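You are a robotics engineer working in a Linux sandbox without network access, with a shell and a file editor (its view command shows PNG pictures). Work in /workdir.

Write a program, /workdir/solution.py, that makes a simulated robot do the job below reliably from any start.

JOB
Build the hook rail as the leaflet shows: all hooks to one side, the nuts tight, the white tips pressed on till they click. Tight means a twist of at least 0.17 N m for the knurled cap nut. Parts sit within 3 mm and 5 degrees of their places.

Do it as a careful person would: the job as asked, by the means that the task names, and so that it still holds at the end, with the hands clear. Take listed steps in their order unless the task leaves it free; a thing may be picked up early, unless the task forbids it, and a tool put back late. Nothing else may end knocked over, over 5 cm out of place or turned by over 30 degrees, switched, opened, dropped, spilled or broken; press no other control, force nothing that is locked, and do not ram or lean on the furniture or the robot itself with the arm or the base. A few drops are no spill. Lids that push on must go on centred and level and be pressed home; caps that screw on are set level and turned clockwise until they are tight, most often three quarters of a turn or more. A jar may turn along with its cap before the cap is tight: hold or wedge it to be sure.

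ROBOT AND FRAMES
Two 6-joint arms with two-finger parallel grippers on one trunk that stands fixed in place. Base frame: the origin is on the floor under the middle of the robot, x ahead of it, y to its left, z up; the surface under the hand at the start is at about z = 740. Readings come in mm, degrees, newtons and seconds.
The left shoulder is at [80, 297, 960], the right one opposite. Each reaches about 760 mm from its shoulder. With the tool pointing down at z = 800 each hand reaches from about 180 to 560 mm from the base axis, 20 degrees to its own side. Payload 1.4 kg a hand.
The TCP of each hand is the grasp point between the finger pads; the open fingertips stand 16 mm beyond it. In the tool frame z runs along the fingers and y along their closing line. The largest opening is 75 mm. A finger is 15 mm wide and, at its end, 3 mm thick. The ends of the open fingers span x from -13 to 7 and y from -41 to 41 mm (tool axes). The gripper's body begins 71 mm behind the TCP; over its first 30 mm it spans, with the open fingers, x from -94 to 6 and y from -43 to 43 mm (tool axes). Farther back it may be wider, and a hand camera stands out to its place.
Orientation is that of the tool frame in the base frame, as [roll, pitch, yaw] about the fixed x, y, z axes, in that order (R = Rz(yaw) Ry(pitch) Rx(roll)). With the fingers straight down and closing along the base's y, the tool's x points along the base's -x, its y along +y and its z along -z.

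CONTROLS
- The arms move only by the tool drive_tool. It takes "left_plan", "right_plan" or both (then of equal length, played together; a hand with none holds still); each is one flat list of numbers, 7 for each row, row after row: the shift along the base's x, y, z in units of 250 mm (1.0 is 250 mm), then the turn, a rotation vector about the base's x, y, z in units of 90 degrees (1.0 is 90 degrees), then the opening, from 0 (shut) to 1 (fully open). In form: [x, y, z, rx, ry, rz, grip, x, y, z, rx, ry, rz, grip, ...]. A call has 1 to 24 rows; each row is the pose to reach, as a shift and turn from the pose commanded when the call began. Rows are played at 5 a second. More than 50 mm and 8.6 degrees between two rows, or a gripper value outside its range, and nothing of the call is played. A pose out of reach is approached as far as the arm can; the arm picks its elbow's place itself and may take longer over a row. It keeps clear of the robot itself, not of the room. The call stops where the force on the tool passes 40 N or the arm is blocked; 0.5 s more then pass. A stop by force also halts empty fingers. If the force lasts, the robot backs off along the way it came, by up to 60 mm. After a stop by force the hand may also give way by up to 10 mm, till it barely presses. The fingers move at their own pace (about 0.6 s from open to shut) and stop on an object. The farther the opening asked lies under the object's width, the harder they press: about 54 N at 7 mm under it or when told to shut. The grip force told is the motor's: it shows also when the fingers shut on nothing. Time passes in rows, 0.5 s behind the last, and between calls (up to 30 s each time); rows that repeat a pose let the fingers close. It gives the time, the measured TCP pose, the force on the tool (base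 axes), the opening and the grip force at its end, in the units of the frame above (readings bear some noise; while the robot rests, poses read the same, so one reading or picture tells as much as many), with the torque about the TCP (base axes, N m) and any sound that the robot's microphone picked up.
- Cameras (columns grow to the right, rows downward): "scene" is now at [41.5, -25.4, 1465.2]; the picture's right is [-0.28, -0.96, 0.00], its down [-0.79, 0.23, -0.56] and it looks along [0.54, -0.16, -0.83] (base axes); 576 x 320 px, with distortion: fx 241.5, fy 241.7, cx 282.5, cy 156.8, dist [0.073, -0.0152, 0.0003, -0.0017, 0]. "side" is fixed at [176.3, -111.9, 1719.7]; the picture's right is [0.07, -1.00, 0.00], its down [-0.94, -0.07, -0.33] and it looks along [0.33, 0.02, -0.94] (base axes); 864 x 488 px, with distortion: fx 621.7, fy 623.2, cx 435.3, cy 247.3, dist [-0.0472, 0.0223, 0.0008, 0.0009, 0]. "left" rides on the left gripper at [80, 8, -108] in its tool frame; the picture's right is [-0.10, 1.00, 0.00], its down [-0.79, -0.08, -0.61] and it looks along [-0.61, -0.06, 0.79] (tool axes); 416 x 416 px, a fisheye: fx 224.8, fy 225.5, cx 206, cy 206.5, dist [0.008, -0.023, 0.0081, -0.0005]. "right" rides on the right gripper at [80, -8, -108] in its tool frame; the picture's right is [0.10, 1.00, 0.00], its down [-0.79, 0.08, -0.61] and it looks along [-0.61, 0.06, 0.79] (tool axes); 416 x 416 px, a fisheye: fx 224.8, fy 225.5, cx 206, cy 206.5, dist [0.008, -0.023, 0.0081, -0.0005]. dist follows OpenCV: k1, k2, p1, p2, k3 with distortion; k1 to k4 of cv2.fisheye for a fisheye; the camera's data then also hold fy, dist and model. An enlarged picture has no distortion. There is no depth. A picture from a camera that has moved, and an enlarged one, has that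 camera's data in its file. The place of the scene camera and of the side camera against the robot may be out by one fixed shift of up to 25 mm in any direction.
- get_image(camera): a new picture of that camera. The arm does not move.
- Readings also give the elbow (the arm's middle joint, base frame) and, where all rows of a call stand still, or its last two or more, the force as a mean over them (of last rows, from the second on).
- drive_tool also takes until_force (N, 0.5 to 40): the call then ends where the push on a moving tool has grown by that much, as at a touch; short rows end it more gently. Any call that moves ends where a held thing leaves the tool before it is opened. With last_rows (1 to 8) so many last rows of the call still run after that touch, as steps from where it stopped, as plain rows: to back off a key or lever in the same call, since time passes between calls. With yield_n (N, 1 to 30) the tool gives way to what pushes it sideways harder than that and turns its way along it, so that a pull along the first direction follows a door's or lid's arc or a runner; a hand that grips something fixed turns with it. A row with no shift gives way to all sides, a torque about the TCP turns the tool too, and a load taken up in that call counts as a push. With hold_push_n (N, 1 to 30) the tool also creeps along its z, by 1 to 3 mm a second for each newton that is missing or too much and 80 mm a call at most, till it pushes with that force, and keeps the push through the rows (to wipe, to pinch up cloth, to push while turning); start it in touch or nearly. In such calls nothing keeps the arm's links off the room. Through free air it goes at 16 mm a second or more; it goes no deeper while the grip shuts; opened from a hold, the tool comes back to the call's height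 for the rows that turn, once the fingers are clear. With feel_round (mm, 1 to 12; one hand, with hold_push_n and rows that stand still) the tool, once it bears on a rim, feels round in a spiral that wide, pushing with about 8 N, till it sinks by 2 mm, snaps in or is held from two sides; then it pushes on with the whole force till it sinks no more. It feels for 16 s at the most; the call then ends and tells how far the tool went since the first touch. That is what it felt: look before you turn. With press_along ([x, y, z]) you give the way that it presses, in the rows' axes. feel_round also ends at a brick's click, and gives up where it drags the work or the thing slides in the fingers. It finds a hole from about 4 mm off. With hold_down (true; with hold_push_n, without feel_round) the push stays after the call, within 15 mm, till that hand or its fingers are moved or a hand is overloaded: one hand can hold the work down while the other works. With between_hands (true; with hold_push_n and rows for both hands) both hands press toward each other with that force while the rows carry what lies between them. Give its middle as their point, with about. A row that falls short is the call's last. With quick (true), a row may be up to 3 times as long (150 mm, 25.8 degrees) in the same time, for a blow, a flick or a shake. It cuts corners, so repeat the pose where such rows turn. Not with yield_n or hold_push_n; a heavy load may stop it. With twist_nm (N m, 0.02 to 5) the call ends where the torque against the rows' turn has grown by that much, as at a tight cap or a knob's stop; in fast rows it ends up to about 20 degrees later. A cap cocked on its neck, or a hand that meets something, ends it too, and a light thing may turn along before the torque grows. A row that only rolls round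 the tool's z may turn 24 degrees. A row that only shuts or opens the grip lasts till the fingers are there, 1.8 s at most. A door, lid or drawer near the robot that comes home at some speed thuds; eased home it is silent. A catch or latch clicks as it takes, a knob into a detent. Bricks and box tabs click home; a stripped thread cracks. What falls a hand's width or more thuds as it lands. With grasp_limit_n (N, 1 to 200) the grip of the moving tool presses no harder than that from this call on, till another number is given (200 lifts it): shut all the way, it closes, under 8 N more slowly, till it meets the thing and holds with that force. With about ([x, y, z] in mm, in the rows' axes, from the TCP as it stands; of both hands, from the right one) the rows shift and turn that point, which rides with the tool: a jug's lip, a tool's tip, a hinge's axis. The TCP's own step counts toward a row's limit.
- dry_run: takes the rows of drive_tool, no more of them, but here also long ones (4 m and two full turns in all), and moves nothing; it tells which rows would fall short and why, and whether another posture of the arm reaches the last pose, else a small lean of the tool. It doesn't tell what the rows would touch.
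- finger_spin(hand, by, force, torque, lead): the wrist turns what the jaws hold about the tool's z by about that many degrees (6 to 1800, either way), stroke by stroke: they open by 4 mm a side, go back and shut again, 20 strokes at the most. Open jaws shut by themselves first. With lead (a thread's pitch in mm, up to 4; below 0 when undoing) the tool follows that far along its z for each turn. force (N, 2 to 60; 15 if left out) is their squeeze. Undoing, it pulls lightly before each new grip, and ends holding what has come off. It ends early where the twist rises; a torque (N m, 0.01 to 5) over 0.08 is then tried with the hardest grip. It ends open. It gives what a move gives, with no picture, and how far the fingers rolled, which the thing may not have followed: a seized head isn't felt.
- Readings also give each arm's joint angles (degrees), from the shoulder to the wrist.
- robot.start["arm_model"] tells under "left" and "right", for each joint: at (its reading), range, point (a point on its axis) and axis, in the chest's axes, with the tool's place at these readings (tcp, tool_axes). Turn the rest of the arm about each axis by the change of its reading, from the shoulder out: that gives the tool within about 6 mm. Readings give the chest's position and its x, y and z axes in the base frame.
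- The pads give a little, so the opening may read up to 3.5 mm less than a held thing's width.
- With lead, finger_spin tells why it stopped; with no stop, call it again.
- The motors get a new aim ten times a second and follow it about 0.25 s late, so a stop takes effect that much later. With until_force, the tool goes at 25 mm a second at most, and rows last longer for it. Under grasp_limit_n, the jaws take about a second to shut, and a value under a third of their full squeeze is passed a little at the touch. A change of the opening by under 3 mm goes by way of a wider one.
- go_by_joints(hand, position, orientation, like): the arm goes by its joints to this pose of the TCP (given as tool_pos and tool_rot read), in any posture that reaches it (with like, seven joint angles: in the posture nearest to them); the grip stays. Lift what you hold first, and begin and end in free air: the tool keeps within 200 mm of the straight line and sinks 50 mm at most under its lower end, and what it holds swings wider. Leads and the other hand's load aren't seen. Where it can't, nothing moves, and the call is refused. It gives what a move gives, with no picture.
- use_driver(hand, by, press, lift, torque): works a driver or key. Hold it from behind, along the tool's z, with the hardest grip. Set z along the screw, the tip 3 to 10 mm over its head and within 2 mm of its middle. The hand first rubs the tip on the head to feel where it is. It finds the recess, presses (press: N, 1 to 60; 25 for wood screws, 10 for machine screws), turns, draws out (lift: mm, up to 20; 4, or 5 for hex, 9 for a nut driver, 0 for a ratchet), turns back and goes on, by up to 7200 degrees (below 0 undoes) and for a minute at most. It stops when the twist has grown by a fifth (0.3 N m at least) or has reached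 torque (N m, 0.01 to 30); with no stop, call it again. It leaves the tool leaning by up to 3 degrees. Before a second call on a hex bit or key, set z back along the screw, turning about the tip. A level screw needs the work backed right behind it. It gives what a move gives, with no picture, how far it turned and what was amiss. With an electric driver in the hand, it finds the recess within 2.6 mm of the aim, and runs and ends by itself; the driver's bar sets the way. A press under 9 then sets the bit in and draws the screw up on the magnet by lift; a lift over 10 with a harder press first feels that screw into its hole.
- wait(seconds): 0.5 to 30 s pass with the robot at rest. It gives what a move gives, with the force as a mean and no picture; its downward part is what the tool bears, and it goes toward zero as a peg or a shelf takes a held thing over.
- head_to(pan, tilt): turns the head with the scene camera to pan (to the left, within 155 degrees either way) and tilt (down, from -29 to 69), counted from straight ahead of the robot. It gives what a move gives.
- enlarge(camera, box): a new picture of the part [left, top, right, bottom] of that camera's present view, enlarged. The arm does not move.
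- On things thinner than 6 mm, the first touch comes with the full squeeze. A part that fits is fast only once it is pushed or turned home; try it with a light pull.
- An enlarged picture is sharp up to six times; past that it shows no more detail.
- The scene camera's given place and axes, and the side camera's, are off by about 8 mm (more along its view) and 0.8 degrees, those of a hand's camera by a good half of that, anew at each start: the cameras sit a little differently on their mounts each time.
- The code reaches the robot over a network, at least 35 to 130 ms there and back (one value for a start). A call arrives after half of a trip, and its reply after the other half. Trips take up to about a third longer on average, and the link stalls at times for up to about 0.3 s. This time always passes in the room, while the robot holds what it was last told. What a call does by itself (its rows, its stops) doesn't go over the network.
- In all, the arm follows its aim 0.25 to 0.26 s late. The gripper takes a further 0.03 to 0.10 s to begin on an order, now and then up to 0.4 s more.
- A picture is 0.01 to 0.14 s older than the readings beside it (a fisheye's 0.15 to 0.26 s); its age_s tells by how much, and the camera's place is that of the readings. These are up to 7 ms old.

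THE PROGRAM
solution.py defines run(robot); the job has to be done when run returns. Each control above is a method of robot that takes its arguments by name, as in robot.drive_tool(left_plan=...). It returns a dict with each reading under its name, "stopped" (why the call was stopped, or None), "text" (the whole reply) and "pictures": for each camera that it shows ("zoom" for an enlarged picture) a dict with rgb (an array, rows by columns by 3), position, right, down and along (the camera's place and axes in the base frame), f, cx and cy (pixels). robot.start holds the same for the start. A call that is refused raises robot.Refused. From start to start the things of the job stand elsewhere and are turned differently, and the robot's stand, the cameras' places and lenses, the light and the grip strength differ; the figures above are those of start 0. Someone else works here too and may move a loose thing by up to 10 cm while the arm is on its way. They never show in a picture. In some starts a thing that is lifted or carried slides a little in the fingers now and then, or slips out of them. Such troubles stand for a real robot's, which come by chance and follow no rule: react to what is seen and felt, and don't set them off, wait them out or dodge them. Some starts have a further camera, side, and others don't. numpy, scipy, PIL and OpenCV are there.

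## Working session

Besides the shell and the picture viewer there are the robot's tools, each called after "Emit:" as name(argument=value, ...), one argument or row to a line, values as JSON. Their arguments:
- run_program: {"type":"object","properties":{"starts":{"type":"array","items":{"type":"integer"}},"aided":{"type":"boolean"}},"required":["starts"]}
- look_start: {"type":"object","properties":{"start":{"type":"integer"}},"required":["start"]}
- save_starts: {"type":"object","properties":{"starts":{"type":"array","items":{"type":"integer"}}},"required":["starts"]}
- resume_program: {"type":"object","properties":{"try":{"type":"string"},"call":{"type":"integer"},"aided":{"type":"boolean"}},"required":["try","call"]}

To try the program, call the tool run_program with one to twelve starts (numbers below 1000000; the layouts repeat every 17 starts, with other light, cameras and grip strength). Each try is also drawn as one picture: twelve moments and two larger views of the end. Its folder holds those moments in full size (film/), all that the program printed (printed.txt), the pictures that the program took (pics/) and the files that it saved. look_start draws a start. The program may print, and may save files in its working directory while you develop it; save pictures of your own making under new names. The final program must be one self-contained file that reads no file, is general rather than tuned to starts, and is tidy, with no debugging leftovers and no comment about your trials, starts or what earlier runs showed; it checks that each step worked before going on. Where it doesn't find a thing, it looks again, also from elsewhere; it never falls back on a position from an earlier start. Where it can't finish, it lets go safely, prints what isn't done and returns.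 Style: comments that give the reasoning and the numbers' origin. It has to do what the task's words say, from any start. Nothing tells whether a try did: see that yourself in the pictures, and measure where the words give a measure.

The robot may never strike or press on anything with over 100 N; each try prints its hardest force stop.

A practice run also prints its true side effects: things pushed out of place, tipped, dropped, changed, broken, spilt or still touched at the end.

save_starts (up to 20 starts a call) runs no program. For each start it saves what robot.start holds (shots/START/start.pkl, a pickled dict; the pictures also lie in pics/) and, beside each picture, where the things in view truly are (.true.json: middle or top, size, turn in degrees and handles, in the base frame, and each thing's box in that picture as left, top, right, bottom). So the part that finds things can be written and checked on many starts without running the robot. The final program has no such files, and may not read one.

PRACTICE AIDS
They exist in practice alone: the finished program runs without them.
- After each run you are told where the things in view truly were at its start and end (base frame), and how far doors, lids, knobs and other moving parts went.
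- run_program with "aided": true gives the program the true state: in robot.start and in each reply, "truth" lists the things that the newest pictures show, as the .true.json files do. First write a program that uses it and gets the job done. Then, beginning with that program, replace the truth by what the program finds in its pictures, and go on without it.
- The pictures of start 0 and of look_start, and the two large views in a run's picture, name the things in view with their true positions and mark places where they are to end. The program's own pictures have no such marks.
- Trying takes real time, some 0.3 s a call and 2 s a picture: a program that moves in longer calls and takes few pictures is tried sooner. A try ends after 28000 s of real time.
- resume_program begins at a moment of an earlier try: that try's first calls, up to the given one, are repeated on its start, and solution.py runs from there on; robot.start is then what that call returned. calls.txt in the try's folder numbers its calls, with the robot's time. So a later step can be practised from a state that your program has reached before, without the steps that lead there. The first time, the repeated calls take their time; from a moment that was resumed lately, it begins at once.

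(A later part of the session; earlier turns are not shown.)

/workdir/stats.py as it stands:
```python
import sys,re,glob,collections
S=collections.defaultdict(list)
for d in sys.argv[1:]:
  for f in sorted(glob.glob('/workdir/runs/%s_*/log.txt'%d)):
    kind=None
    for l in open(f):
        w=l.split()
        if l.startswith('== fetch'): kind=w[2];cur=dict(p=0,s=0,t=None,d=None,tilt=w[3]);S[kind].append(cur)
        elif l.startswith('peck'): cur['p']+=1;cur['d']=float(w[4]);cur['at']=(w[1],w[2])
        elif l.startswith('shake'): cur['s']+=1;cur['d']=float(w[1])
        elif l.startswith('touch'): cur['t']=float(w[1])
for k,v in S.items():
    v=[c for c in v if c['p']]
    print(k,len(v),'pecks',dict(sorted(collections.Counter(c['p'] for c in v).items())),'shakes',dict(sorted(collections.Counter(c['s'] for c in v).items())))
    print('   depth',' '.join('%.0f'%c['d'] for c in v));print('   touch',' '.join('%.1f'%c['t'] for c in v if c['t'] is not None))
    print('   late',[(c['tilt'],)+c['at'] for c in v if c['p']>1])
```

Emit:
run_program(
  starts=[17,18,19,20,22,23,25,27,28,30,31,33],
)

```text
start 17: the program ran to its end; ended at 1835 s after 978 calls; force stops 0; side effects: none; picture: runs/024_start17/film.png
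truly, at the start (base frame, mm): wall plate middle [487.0, -138.0, 768.0], turned -90.0 degrees; face bar middle [575.0, -69.0, 757.0], turned -81.0 degrees; rail spacer middle [523.0, 304.0, 748.0], turned -119.0 degrees; rail hook middle [403.0, -452.0, 760.0], turned -122.0 degrees; rail spacer middle [493.0, 129.0, 748.0], turned 161.0 degrees; rail hook middle [586.0, -410.0, 760.0], turned -82.0 degrees; rail spacer middle [556.0, 155.0, 748.0], turned 39.0 degrees; rail hook middle [341.0, -45.0, 760.0], turned -179.0 degrees; rail spacer middle [620.0, 281.0, 748.0], turned 179.0 degrees; rail hook middle [467.0, -376.0, 760.0], turned 100.0 degrees; knurled cap nut middle [711.0, 161.0, 751.0], turned 44.0 degrees; hook tip middle [293.0, -337.0, 748.0], turned 42.0 degrees; knurled cap nut middle [448.0, 168.0, 751.0], turned 7.0 degrees; hook tip middle [377.0, -276.0, 748.0], turned -166.0 degrees; knurled cap nut middle [443.0, 219.0, 751.0], turned 146.0 degrees; hook tip middle [276.0, 68.0, 748.0], turned -169.0 degrees
truly, at the end (base frame, mm): wall plate middle [492.0, -136.0, 768.0], turned -90.0 degrees; face bar middle [492.0, -137.0, 767.0], turned -90.0 degrees; rail spacer middle [492.0, -179.0, 756.0], turned -34.0 degrees; rail hook middle [476.0, -94.0, 786.0], turned -89.0 degrees; rail spacer middle [491.0, -9.0, 756.0], turned 144.0 degrees; rail hook middle [476.0, -179.0, 786.0], turned -90.0 degrees; rail spacer middle [492.0, -93.0, 756.0], turned -21.0 degrees; rail hook middle [475.0, -8.0, 786.0], turned -89.0 degrees; rail spacer middle [493.0, -264.0, 756.0], turned 100.0 degrees; rail hook middle [477.0, -263.0, 786.0], turned -90.0 degrees; knurled cap nut middle [492.0, -264.0, 793.0], turned -39.0 degrees; hook tip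 middle [445.0, -9.0, 805.0], turned 32.0 degrees; knurled cap nut middle [492.0, -94.0, 793.0], turned -35.0 degrees; hook tip middle [446.0, -94.0, 805.0], turned -147.0 degrees; knurled cap nut middle [492.0, -179.0, 793.0], turned 60.0 degrees; hook tip middle [446.0, -179.0, 804.0], turned 150.0 degrees

start 18: the program ran to its end; ended at 1396 s after 791 calls; force stops 0; side effects: none; picture: runs/024_start18/film.png
truly, at the start (base frame, mm): wall plate middle [407.0, -201.0, 768.0], turned -89.0 degrees; face bar middle [483.0, -127.0, 757.0], turned -89.0 degrees; rail spacer middle [433.0, 20.0, 748.0], turned -17.0 degrees; rail hook middle [242.0, -442.0, 760.0], turned 63.0 degrees; rail spacer middle [548.0, -53.0, 748.0], turned -172.0 degrees; rail hook middle [492.0, -555.0, 760.0], turned -179.0 degrees; rail spacer middle [303.0, 52.0, 748.0], turned -90.0 degrees; rail hook middle [408.0, -443.0, 760.0], turned 168.0 degrees; rail spacer middle [470.0, 80.0, 748.0], turned 111.0 degrees; rail hook middle [239.0, -350.0, 760.0], turned -34.0 degrees; knurled cap nut middle [241.0, -71.0, 751.0], turned 38.0 degrees; hook tip middle [295.0, -113.0, 748.0], turned -74.0 degrees; knurled cap nut middle [600.0, 71.0, 751.0], turned -148.0 degrees; hook tip middle [190.0, -32.0, 748.0], turned -166.0 degrees; knurled cap nut middle [380.0, 220.0, 751.0], turned 11.0 degrees; hook tip middle [221.0, -525.0, 748.0], turned -110.0 degrees
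truly, at the end (base frame, mm): wall plate middle [439.0, -194.0, 768.0], turned -99.0 degrees; face bar middle [439.0, -194.0, 767.0], turned -100.0 degrees; rail spacer middle [447.0, -152.0, 756.0], turned -147.0 degrees; rail hook middle [402.0, -317.0, 786.0], turned -101.0 degrees; rail spacer middle [433.0, -237.0, 756.0], turned 49.0 degrees; rail hook middle [416.0, -234.0, 786.0], turned -99.0 degrees; rail spacer middle [461.0, -68.0, 756.0], turned -120.0 degrees; rail hook middle [430.0, -150.0, 786.0], turned -100.0 degrees; rail spacer middle [418.0, -321.0, 756.0], turned -60.0 degrees; rail hook middle [445.0, -66.0, 786.0], turned -100.0 degrees; knurled cap nut middle [446.0, -152.0, 793.0], turned -26.0 degrees; hook tip middle [386.0, -230.0, 805.0], turned -104.0 degrees; knurled cap nut middle [418.0, -320.0, 793.0], turned 159.0 degrees; hook tip middle [372.0, -312.0, 805.0], turned 167.0 degrees; knurled cap nut middle [432.0, -236.0, 793.0], turned -122.0 degrees; hook tip middle [415.0, -61.0, 805.0], turned -1.0 degrees

start 19: the program ran to its end; ended at 1474 s after 798 calls; force stops 0; side effects: none; picture: runs/024_start19/film.png
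truly, at the start (base frame, mm): wall plate middle [489.0, -133.0, 768.0], turned -85.0 degrees; face bar middle [580.0, -100.0, 757.0], turned -90.0 degrees; rail spacer middle [453.0, 232.0, 748.0], turned -14.0 degrees; rail hook middle [308.0, -235.0, 760.0], turned 92.0 degrees; rail spacer middle [415.0, 129.0, 748.0], turned -157.0 degrees; rail hook middle [604.0, -423.0, 760.0], turned -107.0 degrees; rail spacer middle [435.0, 181.0, 748.0], turned -90.0 degrees; rail hook middle [482.0, -371.0, 760.0], turned -39.0 degrees; rail spacer middle [634.0, 271.0, 748.0], turned 0.0 degrees; rail hook middle [344.0, -447.0, 760.0], turned -62.0 degrees; knurled cap nut middle [670.0, 86.0, 751.0], turned -3.0 degrees; hook tip middle [416.0, -113.0, 748.0], turned -19.0 degrees; knurled cap nut middle [390.0, -19.0, 751.0], turned 114.0 degrees; hook tip middle [281.0, -275.0, 748.0], turned 13.0 degrees; knurled cap nut middle [364.0, -179.0, 751.0], turned 126.0 degrees; hook tip middle [383.0, -75.0, 748.0], turned 69.0 degrees
truly, at the end (base frame, mm): wall plate middle [491.0, -131.0, 768.0], turned -84.0 degrees; face bar middle [491.0, -130.0, 767.0], turned -84.0 degrees; rail spacer middle [496.0, -173.0, 756.0], turned -95.0 degrees; rail hook middle [488.0, -260.0, 786.0], turned -84.0 degrees; rail spacer middle [479.0, -3.0, 756.0], turned -165.0 degrees; rail hook middle [479.0, -176.0, 786.0], turned -83.0 degrees; rail spacer middle [487.0, -89.0, 756.0], turned -116.0 degrees; rail hook middle [471.0, -91.0, 786.0], turned -84.0 degrees; rail spacer middle [504.0, -258.0, 756.0], turned -98.0 degrees; rail hook middle [463.0, -6.0, 786.0], turned -84.0 degrees; knurled cap nut middle [504.0, -258.0, 793.0], turned -174.0 degrees; hook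 tip middle [457.0, -263.0, 804.0], turned -44.0 degrees; knurled cap nut middle [496.0, -173.0, 793.0], turned 84.0 degrees; hook tip middle [433.0, -9.0, 805.0], turned -102.0 degrees; knurled cap nut middle [479.0, -4.0, 793.0], turned 18.0 degrees; hook tip middle [449.0, -179.0, 805.0], turned 34.0 degrees

start 20: the program ran to its end; ended at 1367 s after 775 calls; force stops 0; side effects: none; picture: runs/024_start20/film.png
truly, at the start (base frame, mm): wall plate middle [430.0, -150.0, 768.0], turned -90.0 degrees; face bar middle [521.0, -100.0, 757.0], turned -89.0 degrees; rail spacer middle [334.0, -41.0, 748.0], turned -64.0 degrees; rail hook middle [279.0, -348.0, 760.0], turned 92.0 degrees; rail spacer middle [376.0, 166.0, 748.0], turned -37.0 degrees; rail hook middle [594.0, -368.0, 760.0], turned 31.0 degrees; rail spacer middle [340.0, 121.0, 748.0], turned 76.0 degrees; rail hook middle [373.0, -564.0, 760.0], turned 117.0 degrees; rail spacer middle [589.0, 28.0, 748.0], turned 107.0 degrees; rail hook middle [557.0, -483.0, 760.0], turned -108.0 degrees; knurled cap nut middle [301.0, 61.0, 751.0], turned -91.0 degrees; hook tip middle [298.0, 118.0, 748.0], turned -134.0 degrees; knurled cap nut middle [548.0, 133.0, 751.0], turned 55.0 degrees; hook tip middle [230.0, -2.0, 748.0], turned 136.0 degrees; knurled cap nut middle [653.0, 90.0, 751.0], turned -38.0 degrees; hook tip middle [331.0, -103.0, 748.0], turned 135.0 degrees
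truly, at the end (base frame, mm): wall plate middle [431.0, -149.0, 768.0], turned -90.0 degrees; face bar middle [431.0, -148.0, 767.0], turned -90.0 degrees; rail spacer middle [432.0, -22.0, 756.0], turned -81.0 degrees; rail hook middle [414.0, -277.0, 786.0], turned -90.0 degrees; rail spacer middle [431.0, -191.0, 756.0], turned -67.0 degrees; rail hook middle [415.0, -107.0, 786.0], turned -89.0 degrees; rail spacer middle [431.0, -106.0, 756.0], turned 146.0 degrees; rail hook middle [415.0, -22.0, 786.0], turned -90.0 degrees; rail spacer middle [430.0, -277.0, 756.0], turned 86.0 degrees; rail hook middle [414.0, -192.0, 786.0], turned -89.0 degrees; knurled cap nut middle [432.0, -21.0, 793.0], turned -115.0 degrees; hook tip middle [384.0, -193.0, 804.0], turned -105.0 degrees; knurled cap nut middle [431.0, -191.0, 793.0], turned 91.0 degrees; hook tip middle [385.0, -108.0, 805.0], turned 97.0 degrees; knurled cap nut middle [430.0, -276.0, 793.0], turned 135.0 degrees; hook tip middle [385.0, -22.0, 805.0], turned 125.0 degrees

start 22: the program ran to its end; ended at 1371 s after 789 calls; force stops 0; side effects: none; picture: runs/024_start22/film.png
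truly, at the start (base frame, mm): wall plate middle [468.0, -179.0, 768.0], turned -91.0 degrees; face bar middle [577.0, -179.0, 757.0], turned -98.0 degrees; rail spacer middle [393.0, -75.0, 748.0], turned 10.0 degrees; rail hook middle [684.0, -532.0, 760.0], turned 35.0 degrees; rail spacer middle [355.0, 79.0, 748.0], turned -61.0 degrees; rail hook middle [423.0, -537.0, 760.0], turned 84.0 degrees; rail spacer middle [287.0, 39.0, 748.0], turned -44.0 degrees; rail hook middle [350.0, -251.0, 760.0], turned 101.0 degrees; rail spacer middle [468.0, 73.0, 748.0], turned 94.0 degrees; rail hook middle [471.0, -461.0, 760.0], turned 92.0 degrees; knurled cap nut middle [291.0, 174.0, 751.0], turned -41.0 degrees; hook tip middle [571.0, 49.0, 748.0], turned -149.0 degrees; knurled cap nut middle [346.0, -13.0, 751.0], turned 38.0 degrees; hook tip middle [378.0, -398.0, 748.0], turned 31.0 degrees; knurled cap nut middle [302.0, -87.0, 751.0], turned 150.0 degrees; hook tip middle [633.0, 111.0, 748.0], turned 141.0 degrees
truly, at the end (base frame, mm): wall plate middle [470.0, -174.0, 768.0], turned -91.0 degrees; face bar middle [470.0, -175.0, 767.0], turned -91.0 degrees; rail spacer middle [473.0, -47.0, 756.0], turned -81.0 degrees; rail hook middle [451.0, -301.0, 786.0], turned -92.0 degrees; rail spacer middle [469.0, -216.0, 756.0], turned -15.0 degrees; rail hook middle [454.0, -131.0, 786.0], turned -91.0 degrees; rail spacer middle [471.0, -131.0, 756.0], turned -87.0 degrees; rail hook middle [457.0, -46.0, 786.0], turned -92.0 degrees; rail spacer middle [467.0, -301.0, 756.0], turned 54.0 degrees; rail hook middle [452.0, -217.0, 786.0], turned -91.0 degrees; knurled cap nut middle [469.0, -216.0, 793.0], turned -106.0 degrees; hook tip middle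 [422.0, -216.0, 805.0], turned -158.0 degrees; knurled cap nut middle [471.0, -131.0, 793.0], turned 5.0 degrees; hook tip middle [427.0, -45.0, 805.0], turned 80.0 degrees; knurled cap nut middle [472.0, -46.0, 793.0], turned 25.0 degrees; hook tip middle [420.0, -300.0, 804.0], turned 81.0 degrees

start 23: the program ran to its end; ended at 3157 s after 1589 calls; force stops 0; side effects: none; picture: runs/024_start23/film.png
truly, at the start (base frame, mm): wall plate middle [378.0, -151.0, 768.0], turned -86.0 degrees; face bar middle [479.0, -123.0, 757.0], turned -89.0 degrees; rail spacer middle [343.0, 198.0, 748.0], turned -132.0 degrees; rail hook middle [435.0, -437.0, 760.0], turned -25.0 degrees; rail spacer middle [236.0, -114.0, 748.0], turned 135.0 degrees; rail hook middle [266.0, -366.0, 760.0], turned -94.0 degrees; rail spacer middle [459.0, 133.0, 748.0], turned -31.0 degrees; rail hook middle [541.0, -300.0, 760.0], turned -19.0 degrees; rail spacer middle [548.0, -124.0, 748.0], turned -79.0 degrees; rail hook middle [265.0, -496.0, 760.0], turned 70.0 degrees; knurled cap nut middle [240.0, -64.0, 751.0], turned -73.0 degrees; hook tip middle [257.0, -408.0, 748.0], turned 27.0 degrees; knurled cap nut middle [284.0, -183.0, 751.0], turned -150.0 degrees; hook tip middle [219.0, 9.0, 748.0], turned 129.0 degrees; knurled cap nut middle [344.0, 75.0, 751.0], turned -67.0 degrees; hook tip middle [403.0, 102.0, 748.0], turned 90.0 degrees
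truly, at the end (base frame, mm): wall plate middle [378.0, -148.0, 768.0], turned -86.0 degrees; face bar middle [378.0, -147.0, 767.0], turned -87.0 degrees; rail spacer middle [381.0, -190.0, 756.0], turned 172.0 degrees; rail hook middle [359.0, -107.0, 786.0], turned -87.0 degrees; rail spacer middle [370.0, -20.0, 756.0], turned 113.0 degrees; rail hook middle [355.0, -21.0, 786.0], turned -89.0 degrees; rail spacer middle [385.0, -275.0, 756.0], turned -77.0 degrees; rail hook middle [364.0, -192.0, 786.0], turned -86.0 degrees; rail spacer middle [375.0, -106.0, 756.0], turned -167.0 degrees; rail hook middle [369.0, -277.0, 786.0], turned -86.0 degrees; knurled cap nut middle [375.0, -105.0, 793.0], turned -114.0 degrees; hook tip middle [325.0, -21.0, 804.0], turned 130.0 degrees; knurled cap nut middle [370.0, -21.0, 793.0], turned 100.0 degrees; knurled cap nut middle [380.0, -190.0, 793.0], turned -47.0 degrees; hook tip middle [334.0, -194.0, 806.0], turned -48.0 degrees; knurled cap nut middle [386.0, -275.0, 793.0], turned -27.0 degrees

start 25: the program ran to its end; ended at 1695 s after 930 calls; force stops 0; side effects: none; picture: runs/024_start25/film.png
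truly, at the start (base frame, mm): wall plate middle [431.0, -71.0, 768.0], turned -86.0 degrees; face bar middle [544.0, -72.0, 757.0], turned -91.0 degrees; rail spacer middle [227.0, 171.0, 748.0], turned -32.0 degrees; rail hook middle [369.0, -444.0, 760.0], turned -74.0 degrees; rail spacer middle [479.0, 195.0, 748.0], turned -173.0 degrees; rail hook middle [432.0, -314.0, 760.0], turned 101.0 degrees; rail spacer middle [585.0, 149.0, 748.0], turned -16.0 degrees; rail hook middle [317.0, -211.0, 760.0], turned 114.0 degrees; rail spacer middle [606.0, 88.0, 748.0], turned 61.0 degrees; rail hook middle [573.0, -360.0, 760.0], turned 77.0 degrees; knurled cap nut middle [565.0, 308.0, 751.0], turned 154.0 degrees; hook tip middle [275.0, 132.0, 748.0], turned 88.0 degrees; knurled cap nut middle [497.0, 315.0, 751.0], turned -175.0 degrees; hook tip middle [374.0, 196.0, 748.0], turned -175.0 degrees; knurled cap nut middle [286.0, -129.0, 751.0], turned 156.0 degrees; hook tip middle [373.0, -361.0, 748.0], turned -90.0 degrees
truly, at the end (base frame, mm): wall plate middle [434.0, -70.0, 768.0], turned -86.0 degrees; face bar middle [434.0, -70.0, 767.0], turned -86.0 degrees; rail spacer middle [426.0, 57.0, 756.0], turned -78.0 degrees; rail hook middle [416.0, -30.0, 786.0], turned -86.0 degrees; rail spacer middle [432.0, -28.0, 756.0], turned 145.0 degrees; rail hook middle [420.0, -115.0, 786.0], turned -86.0 degrees; rail spacer middle [443.0, -198.0, 756.0], turned 19.0 degrees; rail hook middle [410.0, 55.0, 786.0], turned -84.0 degrees; rail spacer middle [437.0, -112.0, 756.0], turned 13.0 degrees; rail hook middle [426.0, -199.0, 786.0], turned -86.0 degrees; knurled cap nut middle [442.0, -198.0, 793.0], turned 27.0 degrees; hook tip middle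 [390.0, -117.0, 805.0], turned -8.0 degrees; knurled cap nut middle [437.0, -113.0, 793.0], turned -37.0 degrees; hook tip middle [396.0, -201.0, 804.0], turned 138.0 degrees; knurled cap nut middle [426.0, 57.0, 793.0], turned -104.0 degrees; hook tip middle [380.0, 51.0, 805.0], turned -125.0 degrees

start 27: the program ran to its end; ended at 3155 s after 1692 calls; force stops 0; side effects: none; picture: runs/024_start27/film.png
truly, at the start (base frame, mm): wall plate middle [387.0, -180.0, 768.0], turned -92.0 degrees; face bar middle [475.0, -157.0, 757.0], turned -92.0 degrees; rail spacer middle [299.0, -155.0, 748.0], turned -25.0 degrees; rail hook middle [305.0, -296.0, 760.0], turned 18.0 degrees; rail spacer middle [451.0, 57.0, 748.0], turned 91.0 degrees; rail hook middle [401.0, -445.0, 760.0], turned -155.0 degrees; rail spacer middle [261.0, -77.0, 748.0], turned -14.0 degrees; rail hook middle [474.0, -405.0, 760.0], turned 30.0 degrees; rail spacer middle [361.0, 176.0, 748.0], turned -159.0 degrees; rail hook middle [289.0, -514.0, 760.0], turned -7.0 degrees; knurled cap nut middle [520.0, 220.0, 751.0], turned 173.0 degrees; hook tip middle [175.0, -245.0, 748.0], turned 93.0 degrees; knurled cap nut middle [257.0, 46.0, 751.0], turned 4.0 degrees; hook tip middle [314.0, -104.0, 748.0], turned 53.0 degrees; knurled cap nut middle [256.0, -3.0, 751.0], turned 135.0 degrees; hook tip middle [330.0, 121.0, 748.0], turned -171.0 degrees
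truly, at the end (base frame, mm): wall plate middle [391.0, -180.0, 768.0], turned -92.0 degrees; face bar middle [391.0, -181.0, 767.0], turned -92.0 degrees; rail spacer middle [396.0, -53.0, 756.0], turned -16.0 degrees; rail hook middle [379.0, -52.0, 786.0], turned -92.0 degrees; rail spacer middle [389.0, -223.0, 756.0], turned 177.0 degrees; rail hook middle [373.0, -222.0, 786.0], turned -92.0 degrees; rail spacer middle [392.0, -138.0, 756.0], turned -37.0 degrees; rail hook middle [369.0, -307.0, 786.0], turned -92.0 degrees; rail spacer middle [385.0, -307.0, 756.0], turned 140.0 degrees; rail hook middle [376.0, -137.0, 786.0], turned -92.0 degrees; knurled cap nut middle [386.0, -307.0, 793.0], turned -44.0 degrees; hook tip middle [175.0, -245.0, 748.0], turned 93.0 degrees; knurled cap nut middle [392.0, -138.0, 793.0], turned -40.0 degrees; hook tip middle [349.0, -51.0, 805.0], turned 71.0 degrees; knurled cap nut middle [396.0, -53.0, 793.0], turned 99.0 degrees; hook tip middle [342.0, -221.0, 804.0], turned -103.0 degrees

start 28: the program ran to its end; ended at 1328 s after 781 calls; force stops 0; side effects: none; picture: runs/024_start28/film.png
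truly, at the start (base frame, mm): wall plate middle [478.0, -206.0, 768.0], turned -85.0 degrees; face bar middle [596.0, -344.0, 757.0], turned -86.0 degrees; rail spacer middle [502.0, 39.0, 748.0], turned 81.0 degrees; rail hook middle [337.0, -361.0, 760.0], turned -131.0 degrees; rail spacer middle [335.0, 18.0, 748.0], turned 99.0 degrees; rail hook middle [415.0, -573.0, 760.0], turned -147.0 degrees; rail spacer middle [598.0, -78.0, 748.0], turned -176.0 degrees; rail hook middle [683.0, -593.0, 760.0], turned -154.0 degrees; rail spacer middle [591.0, -8.0, 748.0], turned 179.0 degrees; rail hook middle [346.0, -449.0, 760.0], turned 89.0 degrees; knurled cap nut middle [347.0, -215.0, 751.0], turned 135.0 degrees; hook tip middle [402.0, -116.0, 748.0], turned -57.0 degrees; knurled cap nut middle [333.0, -72.0, 751.0], turned -157.0 degrees; hook tip middle [284.0, -212.0, 748.0], turned 96.0 degrees; knurled cap nut middle [363.0, 137.0, 751.0], turned 88.0 degrees; hook tip middle [501.0, -425.0, 748.0], turned 177.0 degrees
truly, at the end (base frame, mm): wall plate middle [480.0, -203.0, 768.0], turned -85.0 degrees; face bar middle [480.0, -204.0, 767.0], turned -85.0 degrees; rail spacer middle [475.0, -161.0, 756.0], turned 57.0 degrees; rail hook middle [453.0, -78.0, 786.0], turned -85.0 degrees; rail spacer middle [468.0, -77.0, 756.0], turned 165.0 degrees; rail hook middle [460.0, -162.0, 786.0], turned -84.0 degrees; rail spacer middle [484.0, -245.0, 756.0], turned 169.0 degrees; rail hook middle [476.0, -331.0, 786.0], turned -85.0 degrees; rail spacer middle [492.0, -330.0, 756.0], turned 135.0 degrees; rail hook middle [468.0, -247.0, 786.0], turned -85.0 degrees; knurled cap nut middle [468.0, -76.0, 793.0], turned -133.0 degrees; hook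 tip middle [430.0, -165.0, 805.0], turned 19.0 degrees; knurled cap nut middle [476.0, -161.0, 793.0], turned 167.0 degrees; hook tip middle [422.0, -80.0, 805.0], turned 82.0 degrees; knurled cap nut middle [484.0, -245.0, 793.0], turned 19.0 degrees; hook tip middle [438.0, -250.0, 805.0], turned -76.0 degrees

start 30: the program ran to its end; ended at 2332 s after 1215 calls; force stops 0; side effects: none; picture: runs/024_start30/film.png
truly, at the start (base frame, mm): wall plate middle [398.0, -111.0, 768.0], turned -80.0 degrees; face bar middle [506.0, -15.0, 757.0], turned -89.0 degrees; rail spacer middle [319.0, 108.0, 748.0], turned 165.0 degrees; rail hook middle [292.0, -358.0, 760.0], turned -164.0 degrees; rail spacer middle [608.0, -38.0, 748.0], turned -86.0 degrees; rail hook middle [391.0, -334.0, 760.0], turned 97.0 degrees; rail spacer middle [572.0, 162.0, 748.0], turned -169.0 degrees; rail hook middle [600.0, -440.0, 760.0], turned 85.0 degrees; rail spacer middle [288.0, 168.0, 748.0], turned 152.0 degrees; rail hook middle [514.0, -353.0, 760.0], turned 90.0 degrees; knurled cap nut middle [239.0, -37.0, 751.0], turned -106.0 degrees; hook tip middle [275.0, 257.0, 748.0], turned -68.0 degrees; knurled cap nut middle [381.0, 194.0, 751.0], turned -12.0 degrees; hook tip middle [324.0, 224.0, 748.0], turned -143.0 degrees; knurled cap nut middle [367.0, 250.0, 751.0], turned -19.0 degrees; hook tip middle [608.0, -190.0, 748.0], turned -180.0 degrees
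truly, at the end (base frame, mm): wall plate middle [398.0, -111.0, 768.0], turned -80.0 degrees; face bar middle [506.0, -15.0, 757.0], turned -89.0 degrees; rail spacer middle [377.0, 15.0, 756.0], turned -106.0 degrees; rail hook middle [292.0, -358.0, 760.0], turned -164.0 degrees; rail spacer middle [390.0, -69.0, 756.0], turned -71.0 degrees; rail hook middle [391.0, -334.0, 760.0], turned 97.0 degrees; rail spacer middle [405.0, -152.0, 756.0], turned 9.0 degrees; rail hook middle [600.0, -440.0, 760.0], turned 85.0 degrees; rail spacer middle [279.0, 85.0, 748.0], turned 152.0 degrees; rail hook middle [514.0, -353.0, 760.0], turned 90.0 degrees; knurled cap nut middle [239.0, -37.0, 751.0], turned -106.0 degrees; hook tip middle [275.0, 257.0, 748.0], turned -68.0 degrees; knurled cap nut middle [381.0, 194.0, 751.0], turned -12.0 degrees; hook tip middle [324.0, 224.0, 748.0], turned -143.0 degrees; knurled cap nut middle [367.0, 250.0, 751.0], turned -19.0 degrees; hook tip middle [608.0, -190.0, 748.0], turned -180.0 degrees

start 31: the program ran to its end; ended at 2565 s after 1643 calls; force stops 0; side effects: none; picture: runs/024_start31/film.png
truly, at the start (base frame, mm): wall plate middle [463.0, -57.0, 768.0], turned -102.0 degrees; face bar middle [571.0, -100.0, 757.0], turned -91.0 degrees; rail spacer middle [628.0, -33.0, 748.0], turned 17.0 degrees; rail hook middle [685.0, -364.0, 760.0], turned 8.0 degrees; rail spacer middle [453.0, 155.0, 748.0], turned 111.0 degrees; rail hook middle [450.0, -442.0, 760.0], turned 129.0 degrees; rail spacer middle [282.0, -15.0, 748.0], turned -28.0 degrees; rail hook middle [500.0, -287.0, 760.0], turned -138.0 degrees; rail spacer middle [495.0, 227.0, 748.0], turned -118.0 degrees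; rail hook middle [521.0, -535.0, 760.0], turned 120.0 degrees; knurled cap nut middle [541.0, 153.0, 751.0], turned -153.0 degrees; hook tip middle [412.0, -295.0, 748.0], turned 36.0 degrees; knurled cap nut middle [395.0, 144.0, 751.0], turned 90.0 degrees; hook tip middle [328.0, -157.0, 748.0], turned 130.0 degrees; knurled cap nut middle [617.0, 221.0, 751.0], turned -63.0 degrees; hook tip middle [310.0, -254.0, 748.0], turned -49.0 degrees
truly, at the end (base frame, mm): wall plate middle [463.0, -57.0, 768.0], turned -102.0 degrees; face bar middle [464.0, -58.0, 767.0], turned -102.0 degrees; rail spacer middle [454.0, -99.0, 756.0], turned 12.0 degrees; rail hook middle [685.0, -364.0, 760.0], turned 8.0 degrees; rail spacer middle [472.0, -16.0, 756.0], turned 100.0 degrees; rail hook middle [398.0, -447.0, 760.0], turned -103.0 degrees; rail spacer middle [490.0, 67.0, 756.0], turned -63.0 degrees; rail hook middle [500.0, -287.0, 760.0], turned -138.0 degrees; rail spacer middle [437.0, -182.0, 756.0], turned 171.0 degrees; rail hook middle [521.0, -535.0, 760.0], turned 120.0 degrees; knurled cap nut middle [541.0, 153.0, 751.0], turned -153.0 degrees; hook tip middle [412.0, -295.0, 748.0], turned 36.0 degrees; knurled cap nut middle [395.0, 144.0, 751.0], turned 90.0 degrees; hook tip middle [328.0, -157.0, 748.0], turned 130.0 degrees; knurled cap nut middle [617.0, 221.0, 751.0], turned -63.0 degrees; hook tip middle [310.0, -254.0, 748.0], turned -49.0 degrees

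start 33: the program ran to its end; ended at 1757 s after 981 calls; force stops 0; side effects: none; picture: runs/024_start33/film.png
truly, at the start (base frame, mm): wall plate middle [522.0, -158.0, 768.0], turned -88.0 degrees; face bar middle [607.0, -175.0, 757.0], turned -85.0 degrees; rail spacer middle [477.0, 238.0, 748.0], turned 174.0 degrees; rail hook middle [352.0, -236.0, 760.0], turned 130.0 degrees; rail spacer middle [341.0, 176.0, 748.0], turned -160.0 degrees; rail hook middle [490.0, -430.0, 760.0], turned 110.0 degrees; rail spacer middle [714.0, 210.0, 748.0], turned -114.0 degrees; rail hook middle [425.0, -212.0, 760.0], turned 172.0 degrees; rail spacer middle [598.0, 27.0, 748.0], turned -152.0 degrees; rail hook middle [674.0, -583.0, 760.0], turned 11.0 degrees; knurled cap nut middle [351.0, 37.0, 751.0], turned -102.0 degrees; hook tip middle [556.0, 144.0, 748.0], turned -169.0 degrees; knurled cap nut middle [410.0, 52.0, 751.0], turned 91.0 degrees; hook tip middle [553.0, -355.0, 748.0], turned -25.0 degrees; knurled cap nut middle [530.0, 210.0, 751.0], turned 89.0 degrees; hook tip middle [359.0, -168.0, 748.0], turned -110.0 degrees
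truly, at the end (base frame, mm): wall plate middle [527.0, -159.0, 768.0], turned -88.0 degrees; face bar middle [527.0, -159.0, 767.0], turned -88.0 degrees; rail spacer middle [529.0, -201.0, 756.0], turned 87.0 degrees; rail hook middle [512.0, -202.0, 786.0], turned -88.0 degrees; rail spacer middle [522.0, -31.0, 756.0], turned 173.0 degrees; rail hook middle [509.0, -117.0, 786.0], turned -88.0 degrees; rail spacer middle [531.0, -286.0, 756.0], turned -112.0 degrees; rail hook middle [506.0, -33.0, 786.0], turned -87.0 degrees; rail spacer middle [524.0, -116.0, 756.0], turned -79.0 degrees; rail hook middle [515.0, -287.0, 786.0], turned -88.0 degrees; knurled cap nut middle [522.0, -31.0, 793.0], turned 107.0 degrees; hook tip middle [485.0, -288.0, 805.0], turned 3.0 degrees; knurled cap nut middle [525.0, -116.0, 793.0], turned 5.0 degrees; hook tip middle [479.0, -119.0, 805.0], turned 176.0 degrees; knurled cap nut middle [528.0, -201.0, 793.0], turned 100.0 degrees; hook tip middle [476.0, -34.0, 805.0], turned 160.0 degrees
```

```bash
cd /workdir; for s in 17 18 19 20 22 23 25 27 28 30 31 33; do echo "=== $s: $(tail -1 runs/024_start$s/log.txt | cut -c1-100) $(grep -c DONE runs/024_start$s/log.txt)"; grep "SETBACK\|STOP" runs/024_start$s/log.txt | cut -c1-170; done; python3 stats.py 024
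```

```text
=== 17: DONE 1
SETBACK a spacer is not where it was 193.00
STOP right stopped in row 14 (right hand): the held thing left the tool; the commanded pose is now the measured one [ 349.  -126.1  828.9] [-1.2 -2.6  1.1]
SETBACK a hook has slipped out of the hand 698.80
SETBACK a nut is not where it was 1396.30
=== 18: DONE 1
SETBACK a tip is not where it was 1309.80
=== 19: DONE 1
=== 20: DONE 1
=== 22: DONE 1
=== 23:  1
SETBACK a tip is not where it was 1280.80
SETBACK no tip is to be found 1581.30
SETBACK no tip is to be found 1789.20
SETBACK no tip is to be found 2019.90
SETBACK no tip is to be found 2246.50
SETBACK no tip is to be found 2534.40
SETBACK no tip is to be found 2739.90
SETBACK no tip is to be found 2913.10
SETBACK no tip is to be found 3140.80
=== 25: DONE 1
SETBACK the place for a bar is not in sight 492.60
SETBACK the place for a bar is not in sight 551.70
=== 27:  1
SETBACK a nut is not where it was 1013.60
SETBACK no tip is to be found 1549.80
SETBACK no tip is to be found 1783.40
SETBACK no tip is to be found 2029.00
SETBACK no tip is to be found 2238.70
SETBACK no tip is to be found 2478.10
SETBACK no tip is to be found 2694.50
SETBACK no tip is to be found 2928.60
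SETBACK no tip is to be found 3129.50
=== 28: DONE 1
=== 30:  1
SETBACK a spacer is not where it was 196.40
SETBACK no spacer is to be found 556.10
SETBACK no spacer is to be found 849.80
SETBACK no spacer is to be found 1052.00
SETBACK no spacer is to be found 1269.70
SETBACK no spacer is to be found 1486.30
SETBACK no spacer is to be found 1711.50
SETBACK no spacer is to be found 2013.60
SETBACK no spacer is to be found 2294.70
=== 31:  1
SETBACK a spacer is not where it was 158.00
SETBACK the place for a bar is not in sight 452.60
SETBACK the place for a bar is not in sight 514.90
SETBACK the place for a bar is not in sight 575.30
SETBACK the place for a bar is not in sight 635.50
SETBACK the place for a bar is not in sight 696.10
SETBACK the place for a bar is not in sight 755.60
SETBACK no hook comes to stand where the right hand can take it 1049.40
SETBACK no hook comes to stand where the right hand can take it 1265.90
SETBACK no hook comes to stand where the right hand can take it 1488.90
SETBACK no hook comes to stand where the right hand can take it 1710.00
SETBACK no hook comes to stand where the right hand can take it 1923.90
SETBACK no hook comes to stand where the right hand can take it 2135.30
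SETBACK no hook comes to stand where the right hand can take it 2350.00
SETBACK no hook comes to stand where the right hand can take it 2565.10
=== 33: DONE 1
SETBACK a spacer does not lie in the hand as it should 206.60
STOP right stopped in row 1 (right hand): the held thing left the tool; the commanded pose is now the measured one [387.4 -88.6 806. ] [-0.6  0.5  0.2]
SETBACK a spacer has slipped out of the hand 207.70
SETBACK the fingers missed a nut 841.40
spacer 47 pecks {1: 42, 2: 3, 3: 2} shakes {0: 47}
   depth 48 48 47 48 47 47 47 47 47 47 47 48 48 48 47 47 47 47 47 47 47 47 47 47 49 48 48 47 47 47 47 47 48 46 47 47 47 47 47 48 48 48 47 48 48 48 48
   touch -0.2 0.7 1.6 1.8 1.3 1.5 1.3 1.3 0.1 -0.1 2.4 1.8 2.1 2.0 0.8 -0.5 1.6 2.2 2.2 1.4 1.5 1.6 0.7 -0.1 -0.8 0.5 1.7 2.2 1.0 0.9 0.9 0.2 -2.1 0.1 0.4 2.0 1.4 0.3 2.1 0.0 0.1 1.2 1.2 0.7 1.5 1.4 1.5
   late [('0', '1.50', '0'), ('20', '-1.50', '0'), ('30', '-1.50', '0'), ('0', '1.50', '0'), ('0', '1.50', '0')]
bar 11 pecks {1: 8, 3: 2, 23: 1} shakes {0: 7, 1: 2, 2: 2}
   depth 32 30 32 33 31 31 31 31 30 32 33
   touch 
   late [('0', '0', '0'), ('0', '-1.50', '0'), ('-5', '-1.50', '0')]
hook 40 pecks {1: 39, 2: 1} shakes {0: 29, 1: 8, 3: 2, 4: 1}
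   depth 26 26 26 26 26 26 25 24 26 26 25 26 27 27 24 26 26 24 25 24 26 26 26 27 27 26 26 26 26 25 26 25 26 24 25 26 27 26 27 28
   touch 0.3 0.8 0.1 0.0 0.3 -0.0 1.7 3.5 -0.5 -0.1 -0.1 1.4 2.8 0.9 -0.3 1.6 0.4 2.1 2.5 5.0 -1.5 1.2 0.6 1.4 -1.7 0.7 1.9 2.0 1.7 1.4 1.0 0.3 -2.6 0.6 0.8 0.2 -0.1 1.6 1.1 -0.0
   late [('0', '1.50', '0')]
nut 40 pecks {1: 34, 2: 3, 3: 1, 4: 2} shakes {0: 40}
   depth 8 7 7 7 6 6 6 6 7 7 7 7 7 7 7 7 7 7 7 5 6 7 6 7 6 6 5 7 7 7 5 7 7 6 7 8 7 7 7 6
   touch -1.7 -1.7 -0.3 -0.8 -0.4 0.6 1.9 0.3 0.7 3.0 0.6 1.8 1.2 0.5 1.5 -0.5 2.2 0.9 3.7 2.6 -0.9 0.7 -0.1 1.0 -1.6 1.7 0.7 2.1 0.8 2.0 -0.1 -0.6 -4.7 0.6 -0.3 0.1 0.9 0.8 0.4 0.8
   late [('30', '0', '1.50'), ('30', '1.50', '0'), ('0', '-1.50', '0'), ('0', '0', '1.50'), ('0', '1.50', '0'), ('0', '1.50', '0')]
tip 38 pecks {1: 38} shakes {0: 38}
   depth 4 5 4 4 5 4 4 4 3 4 4 4 4 4 5 5 4 4 4 4 4 4 4 4 4 4 4 4 4 5 5 4 4 4 4 3 4 4
   touch 1.0 -2.2 0.0 -1.8 -1.0 -1.6 -0.5 0.2 -1.6 -0.6 -0.3 -0.1 -0.9 -0.4 -0.9 -0.6 -1.0 -0.5 1.2 0.8 -0.6 -0.3 0.3 -0.8 -0.8 1.0 0.1 -1.3 -1.3 -1.1 -3.4 -0.4 -0.4 -1.2 -1.0 -0.0 0.5 -0.1
   late []
```

```bash
cd /workdir; grep -v "settle" runs/024_start30/log.txt | sed -n '/SETBACK a spacer is not/,/SETBACK no spacer/p' | cut -c1-330 | head -70; grep -v settle runs/024_start30/log.txt | grep -B6 "SETBACK a spacer is not" | cut -c1-200; ls runs/024_start30/*.jpg | sed -n 25,90p | xargs -n1 basename | tr '\n' ' '
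```

```text
SETBACK a spacer is not where it was 196.40
follow [-0.3 -0.5  0.1] -0.09 0.57
gone spacer [297.9 173.9 740. ]
survey 208.70 bar 515 -15, hook 584 -441, hook 500 -355, hook 377 -337, hook 298 -374, nut 393 199, nut 381 256, nut 373 314, nut 245 -34, spacer 617 -39, spacer 585 164, tip 615 -192, tip 605 -262, tip 335 230, tip 286 266, doubtful spacer 288 89, [ 403.8 -110.1  739.9]
== examine spacer [287.7  88.9 740. ] right 229.50
     nut 0.24 1.00 0.61
     hook 0.11 1.00 0.92
     hook 0.11 1.00 0.91
     lying spacer 0.31 0.73 0.38
     lying spacer 0.31 0.74 0.38
     lying nut 0.18 1.00 0.66
     lying nut 0.25 1.00 0.67
     left-lying hook 0.05 1.00 0.93
     left-lying hook 0.06 1.00 0.97
     right-lying hook 0.07 1.00 0.94
     right-lying hook 0.06 1.00 0.96
     upturned nut 0.28 1.00 0.65
     upturned hook 0.06 1.00 0.96
     upturned hook 0.04 1.00 0.93
  found 1 lying nut [288.1  87.5 739.7] -65.89
  found 0 [] [] []
== fetch spacer 30 0.00 0.00 spacer right 2.50 [617.1 -39.3 740. ] [397.4 -68.1 747.9] 38.60 229.50
look spacer [-1.7  1.8 -1.1] 0.00 0.81
look spacer [ 1.1 -0.8  1.4] 0.00 0.84
shut 17.60 [-2.7 -1.3  3.6] [-0.8  0.6  1.4]
held 17.60 [-1.6  0.1  2.7] [-1.5  0.4  0.8] 0.96
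held 17.60 [-0.2 -0.1  0.4] [ 0.1 -0.2 -0.1] 0.86
pin [-0.5 -1.2 -0.5] 0.71
touch 0.35 [-1.2 -0.7  0.7]
peck 0 0 depth 46.90 [0.2 0.7] [-0.4  0.3  1.8]
== relay spacer 0 0.00 0.00 spacer left 2.50 [585.3 163.7 740. ] [ 300. -100.  740.] -61.31 147.00
look spacer [-6.8 -4.2  0.4] 0.00 0.79
look spacer [0.2 0.  0.6] 0.00 0.85
shut 18.80 [0.5 0.8 2.1] [ 0.8 -0.2  0.3]
held 18.80 [-1.3 -0.2 -0.3] [ 0.3  0.7 -0. ] 0.90
held 18.80 [ 0.1  0.1 -0.3] [-0.2 -0.1 -0. ] 0.94
set down True [ 0.1 -2.4  5.9]
== fetch spacer 0 0.00 0.00 spacer right 2.50 [ 300.1 -102.4  740. ] [ 409.9 -153.1  747.9] 18.69 287.30
look spacer [-0.7  4.4 -0.1] 0.00 0.72
look spacer [-0.3 -0.   0.7] 0.00 0.89
shut 18.40 [1.5 1.  2.2] [-0.4  0.1 -0.8]
held 18.40 [ 0.1 -0.2  0.6] [-0.2  0.9  0. ] 0.92
held 18.40 [-0.1  0.   0.1] [-0.2  0.  -0.1] 0.95
pin [-0.1  0.9  0.4] 0.82
touch 2.09 [-1.2 -0.6  1.3]
peck 0 0 depth 47.16 [-0.4  0.3] [-0.9 -0.3  1.6]
follow [ 0.1 -0.3  0.1] -0.18 0.56
survey 373.60 bar 515 -15, hook 584 -441, hook 500 -355, hook 377 -337, hook 298 -374, lying nut 288 87, nut 393 199, nut 381 256, nut 373 314, nut 245 -34, tip 615 -192, tip 605 -262, tip 335 230, tip 286 266, doubtful  [ 403.4 -110.4  739.9]
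== sweep [ 210. -300.  740.] right []
== sweep [210. -80. 740.] right []
== sweep [ 210. -520.  740.] right []
== sweep [ 210. -740.  740.] right []
== sweep [210. 140. 740.] left []
== sweep [210. 360. 740.] left [('nut', array([357., 308., 740.])), ('nut', array([364., 254., 740.]))]
== examine nut [357.1 308.1 740. ] left 414.20
  found 0 [] [] []
== examine nut [363.6 253.6 740. ] left 414.20
  found 0 [] [] []
== sweep [420. 360. 740.] left []
== sweep [420. 140. 740.] left []
== sweep [420. -80. 740.] right []
== sweep [ 420. -300.  740.] right [('spacer', array([ 253., -239.,  740.]))]
== examine spacer [ 252.6 -239.2  740. ] right 499.20
  found 0 [] [] []
== sweep [ 420. -520.  740.] right []
== sweep [ 420. -740.  740.] right []
== sweep [ 630. -650.  740.] right []
== sweep [ 630. -430.  740.] right [('spacer', array([ 457., -523.,  740.]))]
== examine spacer [ 457.  -523.2  740. ] right 534.80
  found 0 [] [] []
held 17.60 [ 0.1 -0.  -0. ] [-0.1  0.1 -0. ] 0.92
pin [1.1 0.7 1.2] 0.68
touch 1.42 [0.3 0.9 0.4]
peck 0 0 depth 47.12 [-0.2 -0.7] [3.2 3.  3.1]
== fetch spacer 0 0.00 0.00 spacer right 2.50 [297.9 173.9 740. ] [397.4 -68.1 747.9] 38.60 187.90
look spacer [  5.4 -14.3  -0. ] 0.00 0.00
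SETBACK a spacer is not where it was 196.40
v024_fingers.jpg v025_plate.jpg v026_stud.jpg v027_stud.jpg v028_stud.jpg v029_stud.jpg v030_stud.jpg v031_stud.jpg v032_stud.jpg v033_stud.jpg v034_stud.jpg v035_stud.jpg v036_spacer.jpg v037_spacer.jpg v038_spacer.jpg v039_spacer.jpg v040_stud.jpg v041_spacer.jpg v042_map.jpg v043_id.jpg v044_id.jpg v045_id.jpg v046_id.jpg v047_spacer.jpg v048_spacer.jpg v049_spacer.jpg v050_spacer.jpg v051_stud.jpg v052_spacer.jpg v053_spacer.jpg v054_spacer.jpg v055_spacer.jpg v056_spacer.jpg v057_spacer.jpg v058_spacer.jpg v059_spacer.jpg v060_stud.jpg v061_map.jpg v062_map.jpg v063_map.jpg v064_map.jpg v065_map.jpg v066_map.jpg v067_map.jpg v068_id.jpg v069_id.jpg v070_id.jpg v071_id.jpg v072_map.jpg v073_map.jpg v074_map.jpg v075_map.jpg v076_id.jpg v077_id.jpg v078_map.jpg v079_map.jpg v080_map.jpg v081_map.jpg v082_id.jpg v083_id.jpg v084_map.jpg v085_map.jpg v086_map.jpg v087_map.jpg v088_id.jpg v089_id.jpg 
```

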